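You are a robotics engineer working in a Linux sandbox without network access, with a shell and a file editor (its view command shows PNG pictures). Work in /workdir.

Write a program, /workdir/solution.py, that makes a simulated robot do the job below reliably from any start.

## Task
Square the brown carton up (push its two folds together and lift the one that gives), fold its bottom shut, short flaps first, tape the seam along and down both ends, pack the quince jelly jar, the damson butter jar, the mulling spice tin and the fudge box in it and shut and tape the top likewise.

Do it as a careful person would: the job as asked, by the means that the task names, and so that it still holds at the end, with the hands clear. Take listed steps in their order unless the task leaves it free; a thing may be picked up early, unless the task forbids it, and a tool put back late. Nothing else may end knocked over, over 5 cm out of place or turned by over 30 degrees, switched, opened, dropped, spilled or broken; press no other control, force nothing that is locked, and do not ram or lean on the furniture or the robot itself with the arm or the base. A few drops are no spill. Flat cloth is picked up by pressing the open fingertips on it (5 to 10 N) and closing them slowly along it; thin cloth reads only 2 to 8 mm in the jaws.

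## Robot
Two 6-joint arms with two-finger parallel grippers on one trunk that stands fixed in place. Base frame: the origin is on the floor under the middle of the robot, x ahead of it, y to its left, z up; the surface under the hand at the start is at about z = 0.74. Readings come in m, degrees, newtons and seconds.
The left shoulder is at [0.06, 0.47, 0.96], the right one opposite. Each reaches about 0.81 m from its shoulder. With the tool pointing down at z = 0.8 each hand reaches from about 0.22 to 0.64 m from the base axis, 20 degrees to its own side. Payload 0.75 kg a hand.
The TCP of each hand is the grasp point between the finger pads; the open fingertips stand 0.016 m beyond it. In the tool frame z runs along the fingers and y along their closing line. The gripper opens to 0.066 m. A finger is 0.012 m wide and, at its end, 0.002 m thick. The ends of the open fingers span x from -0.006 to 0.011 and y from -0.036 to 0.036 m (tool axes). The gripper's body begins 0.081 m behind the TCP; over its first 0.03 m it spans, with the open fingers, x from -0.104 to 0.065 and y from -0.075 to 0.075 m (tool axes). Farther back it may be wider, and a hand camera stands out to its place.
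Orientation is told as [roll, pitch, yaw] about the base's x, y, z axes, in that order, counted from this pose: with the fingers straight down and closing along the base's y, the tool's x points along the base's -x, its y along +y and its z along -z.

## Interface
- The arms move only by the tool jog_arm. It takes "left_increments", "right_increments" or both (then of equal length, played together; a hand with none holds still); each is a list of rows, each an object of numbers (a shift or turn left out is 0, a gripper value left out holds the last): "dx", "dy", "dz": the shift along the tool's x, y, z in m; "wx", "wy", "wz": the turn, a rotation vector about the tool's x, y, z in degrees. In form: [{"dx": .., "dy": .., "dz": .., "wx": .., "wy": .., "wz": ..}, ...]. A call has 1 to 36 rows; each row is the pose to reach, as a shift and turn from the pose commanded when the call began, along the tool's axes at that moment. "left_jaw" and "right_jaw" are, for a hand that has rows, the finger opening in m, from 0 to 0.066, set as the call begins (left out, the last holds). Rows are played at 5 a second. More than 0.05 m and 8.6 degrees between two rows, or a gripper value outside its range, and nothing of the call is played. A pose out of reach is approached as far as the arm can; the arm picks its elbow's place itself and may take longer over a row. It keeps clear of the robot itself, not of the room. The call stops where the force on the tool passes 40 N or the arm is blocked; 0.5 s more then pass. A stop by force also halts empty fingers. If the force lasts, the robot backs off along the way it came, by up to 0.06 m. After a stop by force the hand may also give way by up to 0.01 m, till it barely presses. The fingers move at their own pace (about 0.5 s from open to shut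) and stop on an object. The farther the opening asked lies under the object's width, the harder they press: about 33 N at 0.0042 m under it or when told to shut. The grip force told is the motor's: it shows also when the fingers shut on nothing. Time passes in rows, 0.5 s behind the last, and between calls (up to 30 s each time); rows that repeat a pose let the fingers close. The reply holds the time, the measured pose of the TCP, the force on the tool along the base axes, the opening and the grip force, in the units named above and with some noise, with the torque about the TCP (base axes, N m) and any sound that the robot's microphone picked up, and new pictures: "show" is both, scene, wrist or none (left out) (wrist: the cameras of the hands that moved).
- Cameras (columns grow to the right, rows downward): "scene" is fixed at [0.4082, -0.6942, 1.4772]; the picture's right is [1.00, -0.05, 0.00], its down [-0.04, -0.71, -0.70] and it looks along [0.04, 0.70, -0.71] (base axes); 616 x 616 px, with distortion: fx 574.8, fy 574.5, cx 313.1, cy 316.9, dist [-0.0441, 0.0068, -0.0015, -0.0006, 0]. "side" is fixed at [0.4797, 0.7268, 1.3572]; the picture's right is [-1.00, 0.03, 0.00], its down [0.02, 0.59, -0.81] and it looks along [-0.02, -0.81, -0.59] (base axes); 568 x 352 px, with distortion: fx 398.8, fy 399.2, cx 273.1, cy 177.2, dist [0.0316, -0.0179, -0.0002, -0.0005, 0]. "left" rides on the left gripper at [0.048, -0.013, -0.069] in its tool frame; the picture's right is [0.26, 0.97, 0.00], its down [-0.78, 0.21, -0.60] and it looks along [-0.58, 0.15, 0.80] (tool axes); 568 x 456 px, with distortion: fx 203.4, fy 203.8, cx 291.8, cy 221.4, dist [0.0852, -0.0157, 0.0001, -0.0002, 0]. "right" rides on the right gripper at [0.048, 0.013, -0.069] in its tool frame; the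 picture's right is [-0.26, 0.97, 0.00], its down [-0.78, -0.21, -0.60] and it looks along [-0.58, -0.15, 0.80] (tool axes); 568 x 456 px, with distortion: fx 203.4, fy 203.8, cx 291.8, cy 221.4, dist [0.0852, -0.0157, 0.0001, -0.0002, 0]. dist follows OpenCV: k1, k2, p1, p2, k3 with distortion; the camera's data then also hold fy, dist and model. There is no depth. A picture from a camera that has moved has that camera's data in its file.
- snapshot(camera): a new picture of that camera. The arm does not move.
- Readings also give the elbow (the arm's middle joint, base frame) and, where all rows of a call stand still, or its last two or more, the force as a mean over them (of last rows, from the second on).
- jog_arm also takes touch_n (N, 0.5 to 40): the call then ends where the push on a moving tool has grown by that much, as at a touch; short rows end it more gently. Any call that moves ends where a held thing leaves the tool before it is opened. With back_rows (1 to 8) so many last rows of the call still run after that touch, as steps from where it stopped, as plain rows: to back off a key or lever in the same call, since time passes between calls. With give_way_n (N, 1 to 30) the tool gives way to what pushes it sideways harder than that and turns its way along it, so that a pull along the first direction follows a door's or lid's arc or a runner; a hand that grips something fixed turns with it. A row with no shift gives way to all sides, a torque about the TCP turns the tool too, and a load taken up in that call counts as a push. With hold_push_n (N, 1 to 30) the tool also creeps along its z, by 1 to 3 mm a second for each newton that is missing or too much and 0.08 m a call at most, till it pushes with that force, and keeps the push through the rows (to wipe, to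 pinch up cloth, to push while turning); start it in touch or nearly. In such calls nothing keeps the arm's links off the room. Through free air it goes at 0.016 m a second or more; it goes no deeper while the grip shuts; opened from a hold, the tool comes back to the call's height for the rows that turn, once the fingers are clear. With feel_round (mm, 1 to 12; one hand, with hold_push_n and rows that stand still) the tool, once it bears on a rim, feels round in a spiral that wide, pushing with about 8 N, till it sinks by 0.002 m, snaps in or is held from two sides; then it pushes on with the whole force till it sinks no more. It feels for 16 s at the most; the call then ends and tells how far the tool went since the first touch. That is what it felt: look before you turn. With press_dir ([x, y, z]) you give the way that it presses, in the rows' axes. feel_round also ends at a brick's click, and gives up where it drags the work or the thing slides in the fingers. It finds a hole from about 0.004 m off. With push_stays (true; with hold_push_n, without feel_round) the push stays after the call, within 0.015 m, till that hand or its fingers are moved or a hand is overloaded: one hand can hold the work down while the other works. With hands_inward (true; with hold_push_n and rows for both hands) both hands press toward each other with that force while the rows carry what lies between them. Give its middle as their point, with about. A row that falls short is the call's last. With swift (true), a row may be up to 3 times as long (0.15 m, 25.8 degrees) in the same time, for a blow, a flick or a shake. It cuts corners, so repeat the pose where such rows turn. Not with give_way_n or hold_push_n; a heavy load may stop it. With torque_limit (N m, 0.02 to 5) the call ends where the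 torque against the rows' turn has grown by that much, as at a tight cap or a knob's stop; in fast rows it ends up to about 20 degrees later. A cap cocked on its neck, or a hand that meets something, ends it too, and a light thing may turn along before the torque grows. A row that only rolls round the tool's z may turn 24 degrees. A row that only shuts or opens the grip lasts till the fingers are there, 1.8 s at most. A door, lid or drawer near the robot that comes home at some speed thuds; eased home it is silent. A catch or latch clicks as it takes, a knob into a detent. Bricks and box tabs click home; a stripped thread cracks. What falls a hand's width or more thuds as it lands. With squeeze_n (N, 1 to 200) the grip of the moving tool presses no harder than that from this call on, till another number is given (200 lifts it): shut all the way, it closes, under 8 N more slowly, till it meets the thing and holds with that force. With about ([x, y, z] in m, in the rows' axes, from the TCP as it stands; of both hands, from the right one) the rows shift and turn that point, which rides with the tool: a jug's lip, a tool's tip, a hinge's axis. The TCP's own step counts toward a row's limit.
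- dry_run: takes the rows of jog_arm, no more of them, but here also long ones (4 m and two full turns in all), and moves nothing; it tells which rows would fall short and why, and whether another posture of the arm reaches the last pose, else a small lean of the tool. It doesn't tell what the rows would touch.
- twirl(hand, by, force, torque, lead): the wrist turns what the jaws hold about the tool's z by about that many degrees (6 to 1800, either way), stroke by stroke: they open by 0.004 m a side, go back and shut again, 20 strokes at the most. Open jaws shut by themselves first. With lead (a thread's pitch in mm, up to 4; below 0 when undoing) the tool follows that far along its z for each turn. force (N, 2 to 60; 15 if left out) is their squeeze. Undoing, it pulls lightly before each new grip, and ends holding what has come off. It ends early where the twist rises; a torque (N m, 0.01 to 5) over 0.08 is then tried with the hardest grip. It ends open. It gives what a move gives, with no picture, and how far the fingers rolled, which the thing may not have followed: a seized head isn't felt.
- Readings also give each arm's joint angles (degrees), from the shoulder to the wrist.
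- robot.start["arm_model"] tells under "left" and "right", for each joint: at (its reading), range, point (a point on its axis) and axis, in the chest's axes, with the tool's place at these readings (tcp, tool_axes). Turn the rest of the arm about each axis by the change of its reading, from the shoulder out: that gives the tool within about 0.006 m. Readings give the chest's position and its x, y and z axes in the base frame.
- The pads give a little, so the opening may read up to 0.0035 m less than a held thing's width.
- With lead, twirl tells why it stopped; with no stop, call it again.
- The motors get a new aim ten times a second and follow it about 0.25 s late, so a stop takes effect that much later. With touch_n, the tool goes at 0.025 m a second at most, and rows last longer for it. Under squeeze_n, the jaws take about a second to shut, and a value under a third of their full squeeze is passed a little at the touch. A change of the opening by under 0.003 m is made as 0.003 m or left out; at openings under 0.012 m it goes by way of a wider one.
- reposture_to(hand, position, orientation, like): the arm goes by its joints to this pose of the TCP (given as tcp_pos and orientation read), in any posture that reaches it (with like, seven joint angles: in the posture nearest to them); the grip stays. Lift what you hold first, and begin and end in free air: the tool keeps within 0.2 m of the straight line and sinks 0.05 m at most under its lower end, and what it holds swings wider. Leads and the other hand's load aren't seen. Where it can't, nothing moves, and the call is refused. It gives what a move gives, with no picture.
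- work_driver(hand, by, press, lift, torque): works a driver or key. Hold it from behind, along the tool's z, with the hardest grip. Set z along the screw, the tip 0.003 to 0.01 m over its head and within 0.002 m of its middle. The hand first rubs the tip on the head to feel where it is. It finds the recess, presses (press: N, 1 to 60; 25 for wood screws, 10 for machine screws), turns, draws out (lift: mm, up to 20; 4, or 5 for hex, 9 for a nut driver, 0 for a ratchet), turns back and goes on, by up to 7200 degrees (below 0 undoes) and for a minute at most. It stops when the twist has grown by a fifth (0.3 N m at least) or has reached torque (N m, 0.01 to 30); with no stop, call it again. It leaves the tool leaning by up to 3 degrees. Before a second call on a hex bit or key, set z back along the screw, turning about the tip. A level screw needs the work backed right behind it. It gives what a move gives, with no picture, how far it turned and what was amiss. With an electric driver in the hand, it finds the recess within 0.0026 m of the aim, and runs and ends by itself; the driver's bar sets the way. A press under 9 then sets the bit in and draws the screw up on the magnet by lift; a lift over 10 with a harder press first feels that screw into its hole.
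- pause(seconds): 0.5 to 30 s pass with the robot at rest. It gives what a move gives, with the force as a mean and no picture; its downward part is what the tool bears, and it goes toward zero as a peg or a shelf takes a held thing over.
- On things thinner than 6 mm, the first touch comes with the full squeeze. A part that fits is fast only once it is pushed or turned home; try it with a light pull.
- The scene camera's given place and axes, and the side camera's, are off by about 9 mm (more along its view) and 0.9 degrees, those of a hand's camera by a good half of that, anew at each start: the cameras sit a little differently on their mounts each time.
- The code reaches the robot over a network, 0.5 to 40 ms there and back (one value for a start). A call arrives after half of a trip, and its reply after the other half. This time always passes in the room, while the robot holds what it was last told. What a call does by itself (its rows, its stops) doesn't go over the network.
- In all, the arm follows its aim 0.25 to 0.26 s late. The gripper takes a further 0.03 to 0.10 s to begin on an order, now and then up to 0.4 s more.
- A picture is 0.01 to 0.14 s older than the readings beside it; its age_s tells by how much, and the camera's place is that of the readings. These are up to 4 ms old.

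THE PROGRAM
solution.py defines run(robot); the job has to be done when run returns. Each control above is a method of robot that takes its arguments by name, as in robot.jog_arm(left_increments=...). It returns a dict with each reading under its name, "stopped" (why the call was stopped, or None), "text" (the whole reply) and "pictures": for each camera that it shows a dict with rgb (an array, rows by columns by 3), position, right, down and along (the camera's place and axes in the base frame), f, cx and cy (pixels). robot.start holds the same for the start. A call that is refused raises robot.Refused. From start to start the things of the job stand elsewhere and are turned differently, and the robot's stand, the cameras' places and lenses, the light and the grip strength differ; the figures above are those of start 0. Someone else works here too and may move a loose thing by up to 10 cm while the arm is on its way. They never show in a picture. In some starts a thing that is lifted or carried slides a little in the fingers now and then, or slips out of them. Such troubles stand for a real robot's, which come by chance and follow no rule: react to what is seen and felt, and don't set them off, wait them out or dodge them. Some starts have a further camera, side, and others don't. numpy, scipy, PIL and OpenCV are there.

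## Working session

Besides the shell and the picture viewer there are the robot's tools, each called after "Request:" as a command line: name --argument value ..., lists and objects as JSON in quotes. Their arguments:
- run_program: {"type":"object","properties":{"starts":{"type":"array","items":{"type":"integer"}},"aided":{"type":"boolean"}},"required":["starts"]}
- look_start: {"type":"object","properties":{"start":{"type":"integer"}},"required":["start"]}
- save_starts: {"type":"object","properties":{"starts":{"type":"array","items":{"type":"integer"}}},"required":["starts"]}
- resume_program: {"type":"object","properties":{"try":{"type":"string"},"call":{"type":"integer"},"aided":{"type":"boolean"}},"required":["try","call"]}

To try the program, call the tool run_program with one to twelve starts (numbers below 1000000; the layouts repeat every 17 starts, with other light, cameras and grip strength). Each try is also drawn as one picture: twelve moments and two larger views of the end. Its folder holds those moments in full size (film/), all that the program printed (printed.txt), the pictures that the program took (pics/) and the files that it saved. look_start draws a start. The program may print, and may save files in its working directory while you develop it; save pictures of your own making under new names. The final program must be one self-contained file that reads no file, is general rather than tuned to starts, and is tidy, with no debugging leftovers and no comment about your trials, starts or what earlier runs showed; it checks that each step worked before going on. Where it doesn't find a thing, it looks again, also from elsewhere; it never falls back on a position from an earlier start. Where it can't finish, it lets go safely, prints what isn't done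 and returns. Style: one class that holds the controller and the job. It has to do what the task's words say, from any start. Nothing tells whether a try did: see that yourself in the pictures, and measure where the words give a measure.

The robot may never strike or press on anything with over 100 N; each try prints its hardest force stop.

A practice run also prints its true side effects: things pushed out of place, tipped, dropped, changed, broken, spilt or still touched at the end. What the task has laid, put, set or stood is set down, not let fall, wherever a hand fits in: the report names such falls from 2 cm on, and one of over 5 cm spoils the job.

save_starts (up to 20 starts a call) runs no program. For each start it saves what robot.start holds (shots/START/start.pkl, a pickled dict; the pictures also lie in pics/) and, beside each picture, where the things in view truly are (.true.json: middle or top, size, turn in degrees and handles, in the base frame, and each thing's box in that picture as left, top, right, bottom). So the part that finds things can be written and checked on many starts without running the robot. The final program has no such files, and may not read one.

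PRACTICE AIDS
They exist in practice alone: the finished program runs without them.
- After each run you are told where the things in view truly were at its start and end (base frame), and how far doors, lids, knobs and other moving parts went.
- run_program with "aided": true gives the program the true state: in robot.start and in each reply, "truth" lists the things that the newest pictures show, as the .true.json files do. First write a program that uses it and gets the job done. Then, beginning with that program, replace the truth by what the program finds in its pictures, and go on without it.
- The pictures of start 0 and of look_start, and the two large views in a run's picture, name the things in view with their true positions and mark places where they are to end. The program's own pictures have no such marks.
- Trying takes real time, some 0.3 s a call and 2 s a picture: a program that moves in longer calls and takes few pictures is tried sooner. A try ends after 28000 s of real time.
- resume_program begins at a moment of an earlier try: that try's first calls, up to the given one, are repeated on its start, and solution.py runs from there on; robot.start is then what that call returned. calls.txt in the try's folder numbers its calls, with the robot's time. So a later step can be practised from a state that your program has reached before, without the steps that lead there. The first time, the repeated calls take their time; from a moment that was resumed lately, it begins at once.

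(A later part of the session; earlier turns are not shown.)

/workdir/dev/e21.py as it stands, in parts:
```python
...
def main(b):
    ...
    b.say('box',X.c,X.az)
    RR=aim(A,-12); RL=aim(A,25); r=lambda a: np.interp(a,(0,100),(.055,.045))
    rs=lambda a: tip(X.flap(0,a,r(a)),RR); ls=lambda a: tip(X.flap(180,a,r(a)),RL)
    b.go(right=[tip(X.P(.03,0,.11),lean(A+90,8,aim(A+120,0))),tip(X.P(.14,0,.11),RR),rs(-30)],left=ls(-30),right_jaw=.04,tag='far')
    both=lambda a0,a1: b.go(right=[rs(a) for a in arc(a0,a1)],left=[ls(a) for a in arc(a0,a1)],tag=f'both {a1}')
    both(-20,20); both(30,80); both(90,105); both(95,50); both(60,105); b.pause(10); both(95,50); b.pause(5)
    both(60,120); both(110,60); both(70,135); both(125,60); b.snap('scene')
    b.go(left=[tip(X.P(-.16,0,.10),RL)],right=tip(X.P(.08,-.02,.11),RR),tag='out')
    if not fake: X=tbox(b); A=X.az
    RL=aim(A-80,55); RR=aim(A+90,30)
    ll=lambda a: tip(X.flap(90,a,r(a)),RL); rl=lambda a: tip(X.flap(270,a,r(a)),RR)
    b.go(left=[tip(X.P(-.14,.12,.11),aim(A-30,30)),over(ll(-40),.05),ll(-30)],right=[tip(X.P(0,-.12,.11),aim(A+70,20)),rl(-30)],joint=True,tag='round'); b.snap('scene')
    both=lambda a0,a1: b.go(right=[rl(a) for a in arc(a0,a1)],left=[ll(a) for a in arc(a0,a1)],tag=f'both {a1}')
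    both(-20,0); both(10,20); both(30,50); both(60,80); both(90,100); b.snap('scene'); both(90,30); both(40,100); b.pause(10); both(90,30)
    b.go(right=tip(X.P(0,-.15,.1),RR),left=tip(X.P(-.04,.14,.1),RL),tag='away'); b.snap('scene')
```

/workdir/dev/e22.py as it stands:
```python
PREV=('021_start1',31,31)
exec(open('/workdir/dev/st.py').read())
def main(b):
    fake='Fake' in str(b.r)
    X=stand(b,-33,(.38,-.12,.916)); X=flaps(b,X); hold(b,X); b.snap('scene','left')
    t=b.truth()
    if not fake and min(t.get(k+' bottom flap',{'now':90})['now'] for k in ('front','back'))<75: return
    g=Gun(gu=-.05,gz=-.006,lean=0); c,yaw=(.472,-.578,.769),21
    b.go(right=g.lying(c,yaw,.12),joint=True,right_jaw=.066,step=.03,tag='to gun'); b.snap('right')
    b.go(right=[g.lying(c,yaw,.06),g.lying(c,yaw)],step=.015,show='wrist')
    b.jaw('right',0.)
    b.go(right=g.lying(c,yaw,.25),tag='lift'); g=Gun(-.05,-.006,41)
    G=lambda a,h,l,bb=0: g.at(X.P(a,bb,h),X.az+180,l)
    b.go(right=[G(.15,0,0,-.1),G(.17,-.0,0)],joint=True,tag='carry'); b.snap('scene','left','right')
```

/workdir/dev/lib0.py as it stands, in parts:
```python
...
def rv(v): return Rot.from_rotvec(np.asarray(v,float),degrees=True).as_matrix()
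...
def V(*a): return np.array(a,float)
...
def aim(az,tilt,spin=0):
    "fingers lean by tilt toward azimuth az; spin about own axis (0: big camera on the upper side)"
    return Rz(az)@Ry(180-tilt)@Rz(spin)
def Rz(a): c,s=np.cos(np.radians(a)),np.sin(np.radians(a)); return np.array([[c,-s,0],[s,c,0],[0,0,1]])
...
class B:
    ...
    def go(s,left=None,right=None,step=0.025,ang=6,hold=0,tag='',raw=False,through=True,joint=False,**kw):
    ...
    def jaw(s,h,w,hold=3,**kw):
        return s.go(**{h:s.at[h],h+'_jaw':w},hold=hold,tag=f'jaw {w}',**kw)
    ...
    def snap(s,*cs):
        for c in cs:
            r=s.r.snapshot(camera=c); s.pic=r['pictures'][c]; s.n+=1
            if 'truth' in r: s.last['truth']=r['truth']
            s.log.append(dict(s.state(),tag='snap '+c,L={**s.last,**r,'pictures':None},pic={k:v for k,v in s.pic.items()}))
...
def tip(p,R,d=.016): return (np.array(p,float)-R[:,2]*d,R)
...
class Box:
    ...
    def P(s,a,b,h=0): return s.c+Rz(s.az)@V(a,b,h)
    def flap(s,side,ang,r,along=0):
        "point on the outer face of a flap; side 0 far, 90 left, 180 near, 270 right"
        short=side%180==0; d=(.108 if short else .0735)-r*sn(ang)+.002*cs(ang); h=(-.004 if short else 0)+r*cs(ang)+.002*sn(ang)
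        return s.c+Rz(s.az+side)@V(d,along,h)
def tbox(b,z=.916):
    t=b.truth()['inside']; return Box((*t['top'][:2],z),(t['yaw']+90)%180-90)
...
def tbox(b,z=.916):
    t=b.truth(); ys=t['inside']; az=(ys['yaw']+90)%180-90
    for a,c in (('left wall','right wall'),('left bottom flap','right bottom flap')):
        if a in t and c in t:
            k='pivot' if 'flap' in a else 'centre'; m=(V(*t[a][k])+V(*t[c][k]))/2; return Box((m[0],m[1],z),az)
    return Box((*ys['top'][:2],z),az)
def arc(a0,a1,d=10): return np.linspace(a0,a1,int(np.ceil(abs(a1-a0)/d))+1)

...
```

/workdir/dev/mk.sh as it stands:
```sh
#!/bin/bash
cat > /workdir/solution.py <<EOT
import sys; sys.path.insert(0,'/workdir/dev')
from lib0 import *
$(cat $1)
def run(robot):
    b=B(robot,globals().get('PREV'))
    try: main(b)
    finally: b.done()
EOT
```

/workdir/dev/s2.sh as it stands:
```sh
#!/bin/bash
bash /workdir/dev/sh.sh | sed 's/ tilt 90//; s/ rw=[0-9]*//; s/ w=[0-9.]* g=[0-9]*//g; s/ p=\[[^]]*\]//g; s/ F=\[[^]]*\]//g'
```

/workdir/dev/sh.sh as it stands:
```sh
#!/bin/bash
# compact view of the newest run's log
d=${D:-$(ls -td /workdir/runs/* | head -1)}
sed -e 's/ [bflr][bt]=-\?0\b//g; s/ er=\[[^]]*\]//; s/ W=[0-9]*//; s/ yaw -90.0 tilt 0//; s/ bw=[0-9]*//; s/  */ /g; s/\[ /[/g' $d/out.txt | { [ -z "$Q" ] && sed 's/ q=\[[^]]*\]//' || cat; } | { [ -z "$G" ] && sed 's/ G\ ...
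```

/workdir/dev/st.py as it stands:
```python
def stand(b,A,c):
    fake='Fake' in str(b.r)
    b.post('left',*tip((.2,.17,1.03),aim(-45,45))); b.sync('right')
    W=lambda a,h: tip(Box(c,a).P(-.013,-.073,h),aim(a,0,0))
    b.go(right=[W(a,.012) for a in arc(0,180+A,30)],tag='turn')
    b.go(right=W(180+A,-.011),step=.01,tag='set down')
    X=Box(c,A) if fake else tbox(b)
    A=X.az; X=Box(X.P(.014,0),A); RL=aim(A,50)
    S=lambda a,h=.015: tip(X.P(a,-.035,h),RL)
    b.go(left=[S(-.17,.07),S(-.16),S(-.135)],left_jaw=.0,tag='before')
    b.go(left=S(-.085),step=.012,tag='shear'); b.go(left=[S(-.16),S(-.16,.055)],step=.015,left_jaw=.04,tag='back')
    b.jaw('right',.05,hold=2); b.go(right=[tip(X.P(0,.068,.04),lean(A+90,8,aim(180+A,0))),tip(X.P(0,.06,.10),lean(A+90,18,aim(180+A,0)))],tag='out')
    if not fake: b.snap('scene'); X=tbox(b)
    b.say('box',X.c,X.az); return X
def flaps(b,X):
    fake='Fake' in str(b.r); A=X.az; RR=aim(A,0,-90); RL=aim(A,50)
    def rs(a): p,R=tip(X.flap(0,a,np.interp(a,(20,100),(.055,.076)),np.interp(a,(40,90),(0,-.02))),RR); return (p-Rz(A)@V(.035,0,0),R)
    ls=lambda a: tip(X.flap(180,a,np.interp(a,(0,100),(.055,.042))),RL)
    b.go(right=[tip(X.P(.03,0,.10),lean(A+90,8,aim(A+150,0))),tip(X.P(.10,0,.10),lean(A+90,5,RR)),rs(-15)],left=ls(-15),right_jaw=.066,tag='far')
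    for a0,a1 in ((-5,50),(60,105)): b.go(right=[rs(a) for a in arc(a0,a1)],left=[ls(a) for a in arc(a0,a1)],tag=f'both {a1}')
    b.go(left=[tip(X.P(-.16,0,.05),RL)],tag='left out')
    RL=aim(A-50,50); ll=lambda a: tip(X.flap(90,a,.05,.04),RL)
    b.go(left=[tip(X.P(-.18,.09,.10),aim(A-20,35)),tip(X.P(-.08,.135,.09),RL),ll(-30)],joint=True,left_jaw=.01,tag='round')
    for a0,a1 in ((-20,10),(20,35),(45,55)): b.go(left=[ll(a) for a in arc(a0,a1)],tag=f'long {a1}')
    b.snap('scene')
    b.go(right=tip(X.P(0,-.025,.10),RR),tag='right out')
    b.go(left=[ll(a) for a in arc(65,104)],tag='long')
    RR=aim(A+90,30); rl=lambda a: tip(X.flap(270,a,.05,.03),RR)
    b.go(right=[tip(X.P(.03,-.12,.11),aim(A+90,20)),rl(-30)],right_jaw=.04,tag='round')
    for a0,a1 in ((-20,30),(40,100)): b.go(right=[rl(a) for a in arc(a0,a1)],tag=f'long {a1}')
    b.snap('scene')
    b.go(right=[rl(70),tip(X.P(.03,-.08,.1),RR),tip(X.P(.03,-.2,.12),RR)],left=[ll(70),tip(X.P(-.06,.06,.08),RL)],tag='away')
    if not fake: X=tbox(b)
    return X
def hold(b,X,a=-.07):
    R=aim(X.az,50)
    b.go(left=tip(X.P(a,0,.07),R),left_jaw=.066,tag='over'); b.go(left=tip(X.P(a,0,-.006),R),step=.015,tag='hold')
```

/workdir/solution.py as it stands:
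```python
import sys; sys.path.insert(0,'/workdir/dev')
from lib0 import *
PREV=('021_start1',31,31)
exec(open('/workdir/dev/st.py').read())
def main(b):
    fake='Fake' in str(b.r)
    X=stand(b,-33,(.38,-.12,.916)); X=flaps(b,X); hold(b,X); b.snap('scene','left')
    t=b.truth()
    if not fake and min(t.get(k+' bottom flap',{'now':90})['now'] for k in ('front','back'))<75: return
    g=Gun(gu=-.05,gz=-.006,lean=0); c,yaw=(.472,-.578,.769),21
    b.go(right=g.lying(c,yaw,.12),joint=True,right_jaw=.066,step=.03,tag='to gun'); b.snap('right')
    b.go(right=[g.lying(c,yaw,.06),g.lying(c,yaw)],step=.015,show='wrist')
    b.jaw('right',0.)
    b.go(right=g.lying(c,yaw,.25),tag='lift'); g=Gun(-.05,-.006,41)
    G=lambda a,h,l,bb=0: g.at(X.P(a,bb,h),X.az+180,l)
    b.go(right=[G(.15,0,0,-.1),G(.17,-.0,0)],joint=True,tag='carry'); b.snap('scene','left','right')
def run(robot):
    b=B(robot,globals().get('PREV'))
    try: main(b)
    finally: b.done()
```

Request:
resume_program --try "021_start1" --call 31 --aided true

```text
start 1: the program ran to its end; ended at 105 s after 29 calls; force stops 0; side effects: gift carton back bottom is still touched; picture: runs/027_start1/film.png
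truly, at the start (base frame, m): brown carton middle [0.42, -0.14, 0.742], turned -90.0 degrees; quince jelly jar middle [0.458, 0.311, 0.784], turned -84.0 degrees; brown carton inside top [0.375, -0.14, 0.818], turned -90.0 degrees; damson butter jar middle [0.459, 0.221, 0.784], turned -84.0 degrees; mulling spice tin middle [0.358, 0.31, 0.773], turned -98.0 degrees; fudge box middle [0.359, 0.22, 0.766], turned -87.0 degrees; brown carton left bottom flap middle [0.335, -0.105, 0.748], turned to 0.0 degrees (shut 90.0, open 0.0); brown carton front bottom flap middle [0.331, -0.14, 0.742], turned to 0.0 degrees (shut 90.0, open 0.0); preserves board middle [0.409, 0.265, 0.744], turned -90.0 degrees; brown carton left wall middle [0.42, -0.105, 0.748], turned to 2.0 degrees (shut 90.0, open 0.0); brown carton back bottom flap middle [0.331, -0.29, 0.751], turned to 0.0 degrees (shut 90.0, open 0.0); brown carton right bottom flap middle [0.335, -0.325, 0.744], turned to -0.0 degrees (shut 90.0, open 0.0); brown carton back wall middle [0.42, -0.29, 0.751], turned to 178.0 degrees (shut 90.0, open 0.0); brown carton left top flap middle [0.505, -0.105, 0.748], turned to 0.0 degrees (shut 90.0, open 0.0); brown carton front top flap middle [0.509, -0.14, 0.742], turned to 0.0 degrees (shut 90.0, open 0.0); brown carton right wall middle [0.42, -0.325, 0.744], turned to 2.0 degrees (shut 90.0, open 0.0)
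truly, at the end (base frame, m): brown carton middle [0.366, -0.348, 0.866], turned -2.0 degrees; quince jelly jar middle [0.458, 0.311, 0.784], turned -84.0 degrees; brown carton inside top [0.369, -0.271, 0.911], turned -2.0 degrees; damson butter jar middle [0.459, 0.221, 0.784], turned -84.0 degrees; mulling spice tin middle [0.358, 0.31, 0.773], turned -98.0 degrees; fudge box middle [0.359, 0.22, 0.766], turned -87.0 degrees; brown carton back bottom flap middle [0.377, -0.201, 0.955], turned to 9.2 degrees (shut 90.0, open 0.0); brown carton back wall middle [0.378, -0.195, 0.866], turned to 92.3 degrees (shut 90.0, open 0.0); brown carton front bottom flap middle [0.366, -0.349, 0.955], turned to -1.3 degrees (shut 90.0, open 0.0); brown carton left bottom flap middle [0.293, -0.27, 0.932], turned to 60.2 degrees (shut 90.0, open 0.0); brown carton left wall middle [0.26, -0.267, 0.866], turned to 87.7 degrees (shut 90.0, open 0.0); brown carton back top flap middle [0.378, -0.195, 0.778], turned to 0.1 degrees (shut 90.0, open 0.0); brown carton right bottom flap middle [0.446, -0.273, 0.915], turned to 86.9 degrees (shut 90.0, open 0.0); brown carton left top flap middle [0.26, -0.267, 0.782], turned to -0.1 degrees (shut 90.0, open 0.0); brown carton right wall middle [0.484, -0.275, 0.866], turned to 87.7 degrees (shut 90.0, open 0.0); brown carton front top flap middle [0.366, -0.347, 0.778], turned to 1.5 degrees (shut 90.0, open 0.0)
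truly, parts that move: brown carton left bottom flap turns from 90 (shut) to 0 (open) degrees: 0 at the start, -0.1 to 102.2 on the way, 60.2 at the end; brown carton front bottom flap turns from 90 (shut) to 0 (open) degrees: 0 at the start, -1.6 to 0.1 on the way, -1.3 at the end; brown carton left wall turns from 90 (shut) to 0 (open) degrees: 2 at the start, 2 to 111 on the way, 87.7 at the end; brown carton back bottom flap turns from 90 (shut) to 0 (open) degrees: 0 at the start, 0 to 34.9 on the way, 9.2 at the end; brown carton right bottom flap turns from 90 (shut) to 0 (open) degrees: -0 at the start, -0 to 100.6 on the way, 86.9 at the end; brown carton back wall turns from 90 (shut) to 0 (open) degrees: 178 at the start, 69 to 178 on the way, 92.3 at the end; brown carton left top flap turns from 90 (shut) to 0 (open) degrees: 0 at the start, -0.1 to 0 on the way, -0.1 at the end; brown carton front top flap turns from 90 (shut) to 0 (open) degrees: 0 at the start, 0 to 5.8 on the way, 1.5 at the end
```

```bash
cd /workdir; G=1 bash dev/s2.sh | sed 's/G\[0.472, -0.578, 0.769\] yaw 21.0 tilt 0//' | grep -v FAST; python dev/mont.py n=4 w=400
```

```text
[32] post t=54.3 C[0.41, -0.037, 0.87] yaw -180.0 bb=1 lw=78  | l e=[1 -2 -1]
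[33] turn t=60.2 C[0.331, -0.177, 0.881] yaw -33.0 tilt 89 lw=77  | r e=[0 0 0]
[34] set down t=61.3 C[0.333, -0.178, 0.866] yaw -32.0 lw=77  | r e=[3 0 4]
[35] before t=64.8 C[0.338, -0.182, 0.866] yaw -32.0 bt=1 lw=80  | l e=[-3 1 1]
[36] shear t=66.4 C[0.4, -0.216, 0.866] yaw -32.0 ft=1 lb=1 lw=107  | l e=[-4 0 0]
[37] back t=68.5 C[0.41, -0.218, 0.866] yaw -32.0 ft=1 lb=1 lw=111  | l e=[0 0 -6]
[38] jaw 0.05 t=70.2 C[0.377, -0.208, 0.866] yaw -31.0 lb=1 lw=96  | r e=[3 0 4]
[39] out t=72.0 C[0.377, -0.208, 0.866] yaw -31.0 ft=1 lb=1 lw=96  | r e=[-1 2 -2] |box [0.4091 -0.1386 0.916 ] -31.0
[41] far t=76.5 C[0.377, -0.208, 0.866] yaw -31.0 ft=1 lb=1 lw=96  | l e=[-1 -1 2] | r e=[0 0 3]
[42] both 50 t=78.5 C[0.371, -0.206, 0.866] yaw -32.0 ft=2 lb=53 lw=93 rb=46  | l e=[-7 -3 5] | r e=[7 -6 2]
[43] both 105 t=80.2 C[0.369, -0.208, 0.866] yaw -32.0 fb=-1 ft=3 lb=101 lw=92 rb=101  | l e=[1 -2 10] | r e=[4 -1 6]
[44] left out t=81.7 C[0.369, -0.208, 0.866] yaw -32.0 fb=-1 ft=3 lb=102 lw=92 rb=96  | l e=[1 0 -4]
[45] round t=85.6 C[0.369, -0.209, 0.866] yaw -32.0 fb=-1 ft=3 lb=102 lw=92 rb=96  | l e=[0 1 0]
[46] long 10 t=87.0 C[0.368, -0.209, 0.866] yaw -32.0 bb=6 fb=-2 ft=3 lb=102 lw=92 rb=96  | l e=[6 6 0]
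[47] long 35 t=88.1 C[0.367, -0.213, 0.866] yaw -31.0 bb=16 fb=-2 ft=5 lb=102 lw=90 rb=97  | l e=[13 10 6]
[48] long 55 t=89.0 C[0.366, -0.214, 0.866] yaw -31.0 bb=35 fb=-2 ft=6 lb=102 lw=90 rb=97  | l e=[13 8 11]
[50] right out t=90.5 C[0.352, -0.244, 0.866] yaw -28.0 bb=10 bt=-2 fb=-1 ft=1 lb=75 lw=90 rb=73  | r e=[0 0 -3]
[51] long t=92.1 C[0.349, -0.257, 0.866] yaw -25.0 bb=10 bt=-1 fb=-1 ft=2 lb=75 lw=90 rb=73  | l e=[1 0 3]
[52] round t=94.2 C[0.347, -0.262, 0.866] yaw -25.0 tilt 88 bb=10 bt=-1 fb=-2 ft=2 lb=74 lw=90 rb=73  | r e=[1 1 2]
[53] long 30 t=95.9 C[0.348, -0.259, 0.866] yaw -26.0 bb=10 bt=-1 fb=-2 lb=74 lw=90 rb=73  | r e=[0 -1 -1]
[54] long 100 t=97.8 C[0.349, -0.257, 0.866] yaw -24.0 bb=9 fb=-2 lb=60 lw=88 rb=96  | r e=[1 2 4]
[57] over t=103.2 C[0.363, -0.335, 0.866] yaw -6.0 bb=9 fb=-1 ft=1 lb=60 lw=88 rb=87  | l e=[0 1 1]
[58] hold t=105.1 C[0.366, -0.348, 0.866] yaw -2.0 bb=9 fb=-1 ft=2 lb=60 lw=88 rb=87  | l e=[1 0 2]
5
```

View /tmp/m.png

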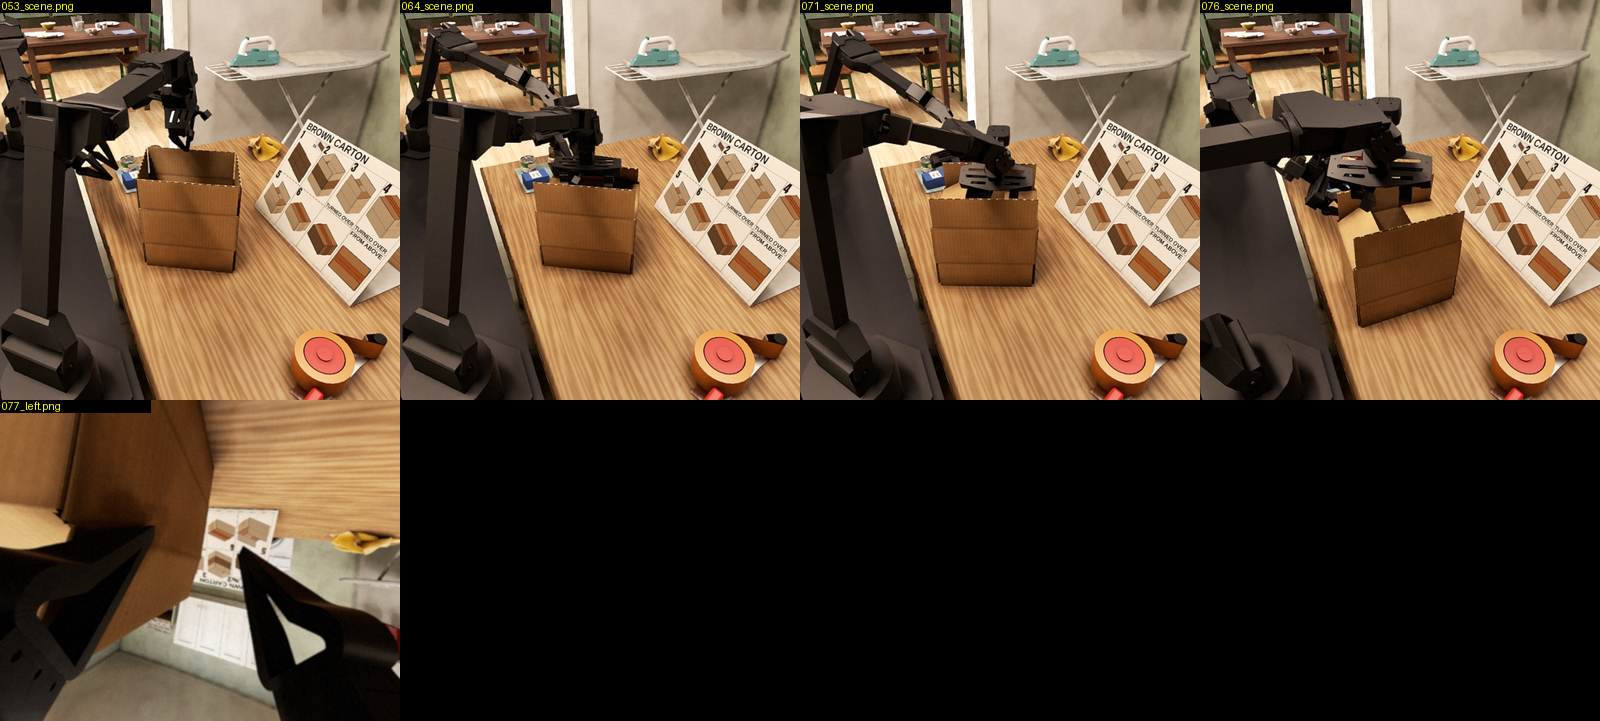

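```bash
cd /workdir; python - <<'EOF'
s=open('dev/st.py').read()
s=s.replace("np.interp(a,(40,90),(0,-.02))","np.interp(a,(40,90),(0,-.027))")
s=s.replace("RL=aim(A-50,50); ll=lambda a: tip(X.flap(90,a,.05,.04),RL)","RL=aim(A-50,52); ll=lambda a: tip(X.flap(90,a,np.interp(a,(0,60),(.055,.06)),.05),RL)")
s=s.replace("((-20,10),(20,35),(45,55)): b.go(left=[ll(a) for a in arc(a0,a1)],tag=f'long {a1}')","((-20,30),(40,60),(70,85),(95,105)): b.go(left=[ll(a) for a in arc(a0,a1)],tag=f'long {a1}')")
s=s.replace("    b.go(left=[ll(a) for a in arc(65,104)],tag='long')\n","")
s=s.replace("tip(X.P(0,-.025,.10),RR)","tip(X.P(0,-.03,.10),RR)")
s=s.replace("S(-.085)","S(-.09)")
open('dev/st.py','w').write(s)
EOF
bash dev/mk.sh dev/e22.py; python dev/fake.py 1 | tail -30
```

```text
ok, sim s 68
```

Request:
resume_program --try "021_start1" --call 31 --aided true

```text
start 1: the program crashed; ended at 101 s after 25 calls; force stops 0; side effects: none; picture: runs/028_start1/film.png
truly, at the start (base frame, m): brown carton middle [0.42, -0.14, 0.742], turned -90.0 degrees; quince jelly jar middle [0.458, 0.311, 0.784], turned -84.0 degrees; brown carton inside top [0.375, -0.14, 0.818], turned -90.0 degrees; damson butter jar middle [0.459, 0.221, 0.784], turned -84.0 degrees; mulling spice tin middle [0.358, 0.31, 0.773], turned -98.0 degrees; fudge box middle [0.359, 0.22, 0.766], turned -87.0 degrees; brown carton left bottom flap middle [0.335, -0.105, 0.748], turned to 0.0 degrees (shut 90.0, open 0.0); brown carton front bottom flap middle [0.331, -0.14, 0.742], turned to 0.0 degrees (shut 90.0, open 0.0); preserves board middle [0.409, 0.265, 0.744], turned -90.0 degrees; brown carton left wall middle [0.42, -0.105, 0.748], turned to 2.0 degrees (shut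 90.0, open 0.0); brown carton back bottom flap middle [0.331, -0.29, 0.751], turned to 0.0 degrees (shut 90.0, open 0.0); brown carton right bottom flap middle [0.335, -0.325, 0.744], turned to -0.0 degrees (shut 90.0, open 0.0); brown carton back wall middle [0.42, -0.29, 0.751], turned to 178.0 degrees (shut 90.0, open 0.0); brown carton left top flap middle [0.505, -0.105, 0.748], turned to 0.0 degrees (shut 90.0, open 0.0); brown carton front top flap middle [0.509, -0.14, 0.742], turned to 0.0 degrees (shut 90.0, open 0.0); brown carton right wall middle [0.42, -0.325, 0.744], turned to 2.0 degrees (shut 90.0, open 0.0)
truly, at the end (base frame, m): brown carton middle [0.347, -0.265, 0.866], turned -12.0 degrees; quince jelly jar middle [0.458, 0.311, 0.784], turned -84.0 degrees; brown carton inside top [0.362, -0.19, 0.911], turned -12.0 degrees; damson butter jar middle [0.459, 0.221, 0.784], turned -84.0 degrees; mulling spice tin middle [0.358, 0.31, 0.773], turned -98.0 degrees; fudge box middle [0.359, 0.22, 0.766], turned -87.0 degrees; brown carton back bottom flap middle [0.381, -0.116, 0.955], turned to 0.9 degrees (shut 90.0, open 0.0); brown carton front bottom flap middle [0.347, -0.265, 0.955], turned to 0.3 degrees (shut 90.0, open 0.0); brown carton back wall middle [0.381, -0.115, 0.866], turned to 91.2 degrees (shut 90.0, open 0.0); brown carton left bottom flap middle [0.284, -0.174, 0.936], turned to 54.1 degrees (shut 90.0, open 0.0); brown carton right bottom flap middle [0.44, -0.205, 0.931], turned to 61.9 degrees (shut 90.0, open 0.0); brown carton left wall middle [0.254, -0.167, 0.866], turned to 88.8 degrees (shut 90.0, open 0.0); brown carton right wall middle [0.473, -0.213, 0.866], turned to 88.8 degrees (shut 90.0, open 0.0);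 brown carton back top flap middle [0.381, -0.115, 0.778], turned to -0.1 degrees (shut 90.0, open 0.0); brown carton front top flap middle [0.347, -0.264, 0.778], turned to 1.0 degrees (shut 90.0, open 0.0); brown carton left top flap middle [0.254, -0.167, 0.782], turned to -0.1 degrees (shut 90.0, open 0.0)
truly, parts that move: brown carton left bottom flap turns from 90 (shut) to 0 (open) degrees: 0 at the start, -0.1 to 100.7 on the way, 54.1 at the end; brown carton front bottom flap turns from 90 (shut) to 0 (open) degrees: 0 at the start, -3.3 to 0.6 on the way, 0.3 at the end; brown carton left wall turns from 90 (shut) to 0 (open) degrees: 2 at the start, 2 to 108.8 on the way, 88.8 at the end; brown carton back bottom flap turns from 90 (shut) to 0 (open) degrees: 0 at the start, -0.9 to 12.9 on the way, 0.9 at the end; brown carton right bottom flap turns from 90 (shut) to 0 (open) degrees: -0 at the start, -0 to 106.2 on the way, 61.9 at the end; brown carton back wall turns from 90 (shut) to 0 (open) degrees: 178 at the start, 71.2 to 178 on the way, 91.2 at the end; brown carton left top flap turns from 90 (shut) to 0 (open) degrees: 0 at the start, -0.1 to 0 on the way, -0.1 at the end; brown carton front top flap turns from 90 (shut) to 0 (open) degrees: 0 at the start, 0 to 3.6 on the way, 1 at the end
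Traceback (most recent call last):
  File "solution.py", line 19, in run
    try: main(b)
         ~~~~^^^
  File "solution.py", line 7, in main
    X=stand(b,-33,(.38,-.12,.916)); X=flaps(b,X); hold(b,X); b.snap('scene','left')
                                                  ~~~~^^^^^
  File "<string>", line 36, in hold
  File "/workdir/dev/lib0.py", line 114, in go
    if margin(q2)<0: raise RuntimeError(f'{h} out of reach {p} {torpy(R)} {q2}')
                     ^^^^^^^^^^^^^^^^^^^^^^^^^^^^^^^^^^^^^^^^^^^^^^^^^^^^^^^^^^^
RuntimeError: left out of reach [ 0.2926 -0.1627  0.9971] [ -0.1471 -50.1502 -17.7199] None
```

```bash
cd /workdir; G=1 bash dev/s2.sh | sed 's/G\[0.472, -0.578, 0.769\] yaw 21.0 tilt 0//' | grep -v FAST | tail -n +9; python dev/mont.py n=4 w=400
```

```text
[39] out t=72.2 C[0.376, -0.209, 0.866] yaw -32.0 ft=1 lb=1 lw=97  | r e=[-1 2 -2] |box [0.408 -0.1395 0.916 ] -32.0
[41] far t=76.8 C[0.376, -0.209, 0.866] yaw -32.0 ft=1 lb=1 lw=97  | l e=[0 0 2] | r e=[0 0 2]
[42] both 50 t=78.7 C[0.368, -0.205, 0.866] yaw -33.0 ft=2 lb=53 lw=93 rb=46  | l e=[-7 -2 5] | r e=[7 -5 2]
[43] both 105 t=80.4 C[0.361, -0.21, 0.866] yaw -36.0 bb=-1 fb=-3 ft=2 lb=101 lw=92 rb=99  | l e=[0 -2 10] | r e=[4 -1 7]
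[44] left out t=81.9 C[0.361, -0.21, 0.866] yaw -36.0 bb=-1 fb=-3 ft=2 lb=96 lw=92 rb=100  | l e=[1 0 -3]
[45] round t=85.9 C[0.361, -0.21, 0.866] yaw -36.0 bb=-1 fb=-3 ft=2 lb=96 lw=92 rb=101  | l e=[0 1 0]
[46] long 30 t=87.6 C[0.358, -0.216, 0.866] yaw -33.0 bb=13 fb=-1 ft=3 lb=94 lw=91 rb=103  | l e=[10 8 4]
[47] long 60 t=88.7 C[0.349, -0.243, 0.866] yaw -18.0 bb=5 fb=-1 ft=2 lb=79 lw=87 rb=105  | l e=[6 5 1]
[48] long 85 t=89.8 C[0.353, -0.254, 0.866] yaw -12.0 bb=2 fb=-1 ft=2 lb=72 lw=87 rb=106  | l e=[7 4 2]
[49] long 105 t=90.8 C[0.352, -0.257, 0.866] yaw -12.0 bb=2 bt=-2 fb=-1 ft=4 lb=71 lw=87 rb=106  | l e=[6 1 15]
[51] right out t=92.3 C[0.352, -0.259, 0.866] yaw -12.0 bb=1 bt=-2 fb=-1 lb=54 lw=88 rb=62  | r e=[0 0 -3]
[52] round t=94.4 C[0.35, -0.27, 0.866] yaw -12.0 tilt 85 bb=1 bt=-1 fb=-2 ft=2 lb=54 lw=88 rb=62  | r e=[1 1 2]
[53] long 30 t=96.2 C[0.352, -0.259, 0.866] yaw -12.0 bb=1 bt=-1 fb=-2 lb=54 lw=88 rb=62  | r e=[0 -1 0]
[54] long 100 t=98.1 C[0.353, -0.259, 0.866] yaw -11.0 bb=1 fb=1 ft=1 lb=54 lw=88 rb=96  | r e=[0 2 4]
3
```

View /tmp/m.png

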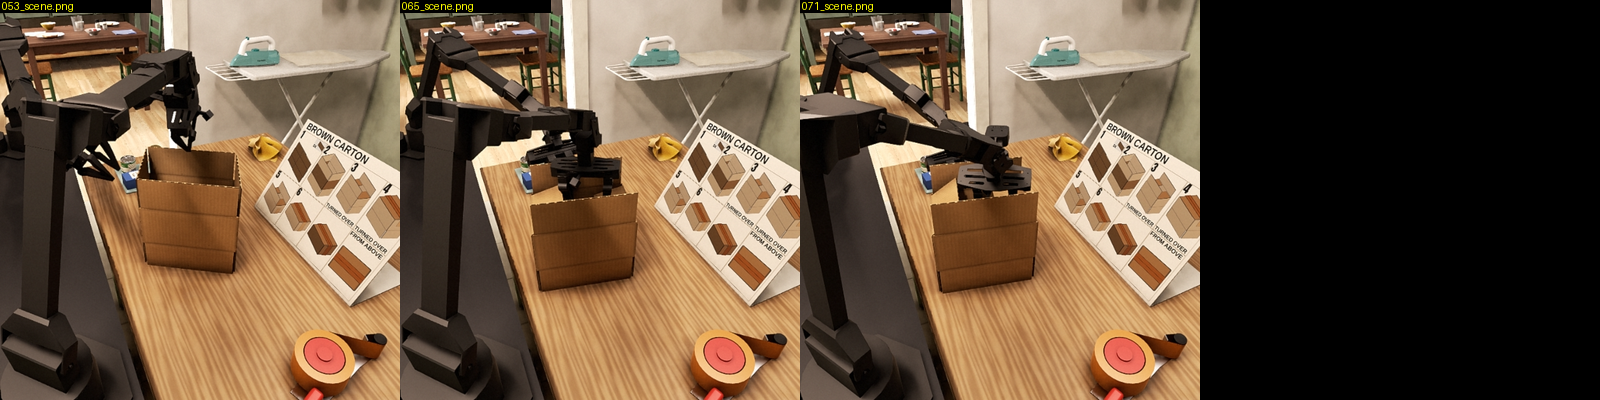

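```bash
cd /workdir; python - <<'EOF'
s=open('dev/st.py').read()
i=s.index("    RL=aim(A-50,52)"); j=s.index("def hold(")
s=s[:i]+'''    if not fake: X=tbox(b); A=X.az
    def ll(a,out=0,dz=0): p,R=tip(X.flap(90,a,.052,.082+out),rv(Rz(A)[:,0]*a)@aim(A,80)); return (p+V(0,0,dz),R)
    b.go(left=[ll(0,.08,.01),ll(0,.06)],joint=True,left_jaw=.05,tag='round'); b.snap('left'); b.go(left=ll(0),tag='in'); b.jaw('left',0.,hold=2)
    for a0,a1 in ((0,20),(30,50),(60,72)): b.go(left=[ll(a,0,-.005) for a in arc(a0,a1)],tag=f'long {a1}')
    b.snap('scene')
    b.go(right=tip(X.P(0,-.03,.10),RR),tag='right out')
    RR=aim(A+90,30); rl=lambda a: tip(X.flap(270,a,.05,-.02),RR)
    b.go(right=[tip(X.P(0,-.12,.11),aim(A+90,20)),rl(-30)],right_jaw=.03,tag='round')
    for a0,a1 in ((-20,30),(40,104)): b.go(right=[rl(a) for a in arc(a0,a1)],tag=f'long {a1}')
    b.snap('scene')
    b.go(left=[ll(60,0,0)],left_jaw=.012,hold=2,tag='let go'); b.go(left=[ll(50,.07)],tag='off')
    b.go(right=[rl(70),tip(X.P(.03,-.08,.1),RR),tip(X.P(.03,-.2,.12),RR)],left=[tip(X.P(-.14,.02,.09),aim(A,50))],joint=True,tag='away')
    if not fake: X=tbox(b)
    return X
'''+s[j:]
s=s.replace("np.interp(a,(40,90),(0,-.027))","np.interp(a,(40,90),(0,-.018))")
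open('dev/st.py','w').write(s)
EOF
bash dev/mk.sh dev/e22.py; python dev/fake.py 1 | tail -30; grep FAST /tmp/fk/out.txt; grep -A1 -E 'long|round' /tmp/fk/out.txt | grep -o ' [lr] p=.*' | sed 's/ e=[^q]*/ /'
```

```text
ok, sim s 71
 l p=[0.302 0.018 0.977] q=[  77   18  119 -121   53  144]
 l p=[ 0.341 -0.03   0.971] q=[  75   27  104 -116   52  117]
 l p=[ 0.328 -0.05   0.956] q=[  79   34   97 -112   59   86]
 l p=[ 0.321 -0.06   0.939] q=[  80   40   93 -113   65   66]
 r p=[ 0.315 -0.207  0.97 ] q=[ 42 -12 126  13  38 -24]
 r p=[ 0.345 -0.162  0.978] q=[ 44  -3 115  10  39 -20]
 r p=[ 0.356 -0.143  0.919] q=[ 45   6 117  13  29 -22]
```

Request:
resume_program --try "021_start1" --call 31 --aided true

```text
start 1: the program ran to its end; ended at 107 s after 33 calls; force stops 0; side effects: gift carton back is still touched; gift carton left bottom is still touched; gift carton back bottom is still touched; picture: runs/029_start1/film.png
truly, at the start (base frame, m): brown carton middle [0.42, -0.14, 0.742], turned -90.0 degrees; quince jelly jar middle [0.458, 0.311, 0.784], turned -84.0 degrees; brown carton inside top [0.375, -0.14, 0.818], turned -90.0 degrees; damson butter jar middle [0.459, 0.221, 0.784], turned -84.0 degrees; mulling spice tin middle [0.358, 0.31, 0.773], turned -98.0 degrees; fudge box middle [0.359, 0.22, 0.766], turned -87.0 degrees; brown carton left bottom flap middle [0.335, -0.105, 0.748], turned to 0.0 degrees (shut 90.0, open 0.0); brown carton front bottom flap middle [0.331, -0.14, 0.742], turned to 0.0 degrees (shut 90.0, open 0.0); preserves board middle [0.409, 0.265, 0.744], turned -90.0 degrees; brown carton left wall middle [0.42, -0.105, 0.748], turned to 2.0 degrees (shut 90.0, open 0.0); brown carton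 back bottom flap middle [0.331, -0.29, 0.751], turned to 0.0 degrees (shut 90.0, open 0.0); brown carton right bottom flap middle [0.335, -0.325, 0.744], turned to -0.0 degrees (shut 90.0, open 0.0); brown carton back wall middle [0.42, -0.29, 0.751], turned to 178.0 degrees (shut 90.0, open 0.0); brown carton left top flap middle [0.505, -0.105, 0.748], turned to 0.0 degrees (shut 90.0, open 0.0); brown carton front top flap middle [0.509, -0.14, 0.742], turned to 0.0 degrees (shut 90.0, open 0.0); brown carton right wall middle [0.42, -0.325, 0.744], turned to 2.0 degrees (shut 90.0, open 0.0)
truly, at the end (base frame, m): brown carton middle [0.399, -0.209, 0.866], turned -20.0 degrees; quince jelly jar middle [0.458, 0.311, 0.784], turned -84.0 degrees; brown carton inside top [0.425, -0.137, 0.911], turned -20.0 degrees; damson butter jar middle [0.459, 0.221, 0.784], turned -84.0 degrees; mulling spice tin middle [0.358, 0.31, 0.773], turned -98.0 degrees; fudge box middle [0.359, 0.22, 0.766], turned -87.0 degrees; brown carton left bottom flap middle [0.357, -0.111, 0.913], turned to 90.8 degrees (shut 90.0, open 0.0); brown carton back bottom flap middle [0.444, -0.087, 0.947], turned to 38.3 degrees (shut 90.0, open 0.0); brown carton left wall middle [0.321, -0.098, 0.866], turned to 89.8 degrees (shut 90.0, open 0.0); brown carton back wall middle [0.453, -0.065, 0.866], turned to 90.2 degrees (shut 90.0, open 0.0); brown carton front bottom flap middle [0.407, -0.185, 0.946], turned to 41.2 degrees (shut 90.0, open 0.0); brown carton right bottom flap middle [0.495, -0.163, 0.916], turned to 85.9 degrees (shut 90.0, open 0.0); brown carton left top flap middle [0.321, -0.098, 0.782], turned to -0.1 degrees (shut 90.0, open 0.0); brown carton back top flap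 middle [0.453, -0.065, 0.778], turned to -0.1 degrees (shut 90.0, open 0.0); brown carton right wall middle [0.53, -0.176, 0.866], turned to 89.8 degrees (shut 90.0, open 0.0); brown carton front top flap middle [0.399, -0.207, 0.778], turned to 2.2 degrees (shut 90.0, open 0.0)
truly, parts that move: brown carton left bottom flap turns from 90 (shut) to 0 (open) degrees: 0 at the start, -0.1 to 102.9 on the way, 90.8 at the end; brown carton front bottom flap turns from 90 (shut) to 0 (open) degrees: 0 at the start, -3.4 to 79.5 on the way, 41.2 at the end; brown carton left wall turns from 90 (shut) to 0 (open) degrees: 2 at the start, 2 to 107.6 on the way, 89.8 at the end; brown carton back bottom flap turns from 90 (shut) to 0 (open) degrees: 0 at the start, -1.1 to 71 on the way, 38.3 at the end; brown carton right bottom flap turns from 90 (shut) to 0 (open) degrees: -0 at the start, -0 to 101.4 on the way, 85.9 at the end; brown carton back wall turns from 90 (shut) to 0 (open) degrees: 178 at the start, 72.4 to 178 on the way, 90.2 at the end; brown carton left top flap turns from 90 (shut) to 0 (open) degrees: 0 at the start, -0.1 to 0 on the way, -0.1 at the end; brown carton front top flap turns from 90 (shut) to 0 (open) degrees: 0 at the start, -3 to 2.5 on the way, 2.2 at the end
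```

```bash
cd /workdir; G=1 bash dev/s2.sh | sed 's/G\[0.472, -0.578, 0.769\] yaw 21.0 tilt 0//' | grep -v FAST | tail -n +9; python dev/mont.py n=4 w=400
```

```text
[39] out t=71.9 C[0.382, -0.21, 0.866] yaw -30.0 bt=1 ft=1 lb=1 lw=97  | r e=[-1 2 -2] |box [0.412 -0.1396 0.916 ] -30.0
[41] far t=76.2 C[0.382, -0.21, 0.866] yaw -30.0 ft=1 lb=1 lw=97  | l e=[-1 0 2] | r e=[1 0 3]
[42] both 50 t=78.2 C[0.374, -0.207, 0.866] yaw -31.0 ft=1 lb=52 lw=93 rb=46  | l e=[-8 -3 5] | r e=[8 -6 2]
[43] both 105 t=79.9 C[0.372, -0.209, 0.866] yaw -32.0 bb=-1 fb=-1 ft=2 lb=101 lw=92 rb=101  | l e=[0 -3 10] | r e=[4 -1 5]
[44] left out t=81.4 C[0.372, -0.209, 0.866] yaw -32.0 bb=-1 fb=-1 ft=2 lb=102 lw=92 rb=97  | l e=[0 -1 -4]
[45] round t=83.4 C[0.372, -0.209, 0.866] yaw -32.0 bb=-1 bt=1 fb=-1 ft=2 lb=103 lw=92 rb=97  | l e=[-1 0 0]
[47] in t=84.5 C[0.372, -0.21, 0.866] yaw -32.0 bb=-1 fb=-1 ft=2 lb=103 lw=92 rb=97  | l e=[-2 1 0]
[48] jaw 0.0 t=86.0 C[0.372, -0.209, 0.866] yaw -32.0 bt=1 fb=-2 ft=2 lb=103 lw=92 rb=97  | l e=[-3 -2 0]
[49] long 20 t=87.5 C[0.372, -0.208, 0.866] yaw -32.0 bb=16 bt=1 fb=-2 ft=2 lb=103 lw=92 rb=97  | l e=[-2 -2 5]
[50] long 50 t=89.3 C[0.372, -0.207, 0.867] yaw -31.0 bb=45 bt=1 fb=-2 ft=2 lb=103 lw=92 rb=97  | l e=[-5 -4 5]
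[51] long 72 t=90.8 C[0.373, -0.205, 0.867] yaw -31.0 bb=63 bt=1 fb=-3 ft=1 lb=103 lw=92 rb=97  | l e=[-4 -3 6]
[53] right out t=92.3 C[0.373, -0.2, 0.867] yaw -31.0 tilt 88 bb=68 bt=1 fb=-1 ft=-1 lb=89 lw=91 rb=88  | r e=[0 0 -3]
[54] round t=94.2 C[0.373, -0.2, 0.867] yaw -31.0 tilt 88 bb=68 bt=1 fb=-1 ft=-1 lb=89 lw=91 rb=88  | r e=[0 0 2]
[55] long 30 t=96.0 C[0.39, -0.191, 0.867] yaw -28.0 tilt 89 bb=70 bt=1 fb=10 ft=-1 lb=89 lw=91 rb=88  | r e=[-1 -4 -3]
[56] long 104 t=98.1 C[0.403, -0.183, 0.866] yaw -26.0 bb=71 bt=1 fb=80 ft=-1 lb=89 lw=91 rb=89  | r e=[5 1 20]
[58] let go t=99.6 C[0.404, -0.18, 0.866] yaw -26.0 bb=62 bt=3 fb=75 ft=-3 lb=88 lw=91 rb=89  | l e=[15 12 -11]
[59] off t=100.8 C[0.405, -0.18, 0.866] yaw -26.0 bb=39 bt=2 fb=79 ft=-3 lb=89 lw=92 rb=89  | l e=[2 0 -4]
[60] away t=103.7 C[0.403, -0.18, 0.866] yaw -25.0 bb=39 fb=40 ft=-1 lb=86 lw=90 rb=86  | l e=[-1 -1 -5] | r e=[1 2 -1]
[61] over t=105.0 C[0.403, -0.18, 0.866] yaw -25.0 bb=39 fb=40 ft=-1 lb=86 lw=90 rb=86  | l e=[-1 2 0]
[62] hold t=106.8 C[0.399, -0.209, 0.866] yaw -20.0 bb=38 fb=41 ft=2 lb=91 lw=90 rb=86  | l e=[3 0 12]
6
```

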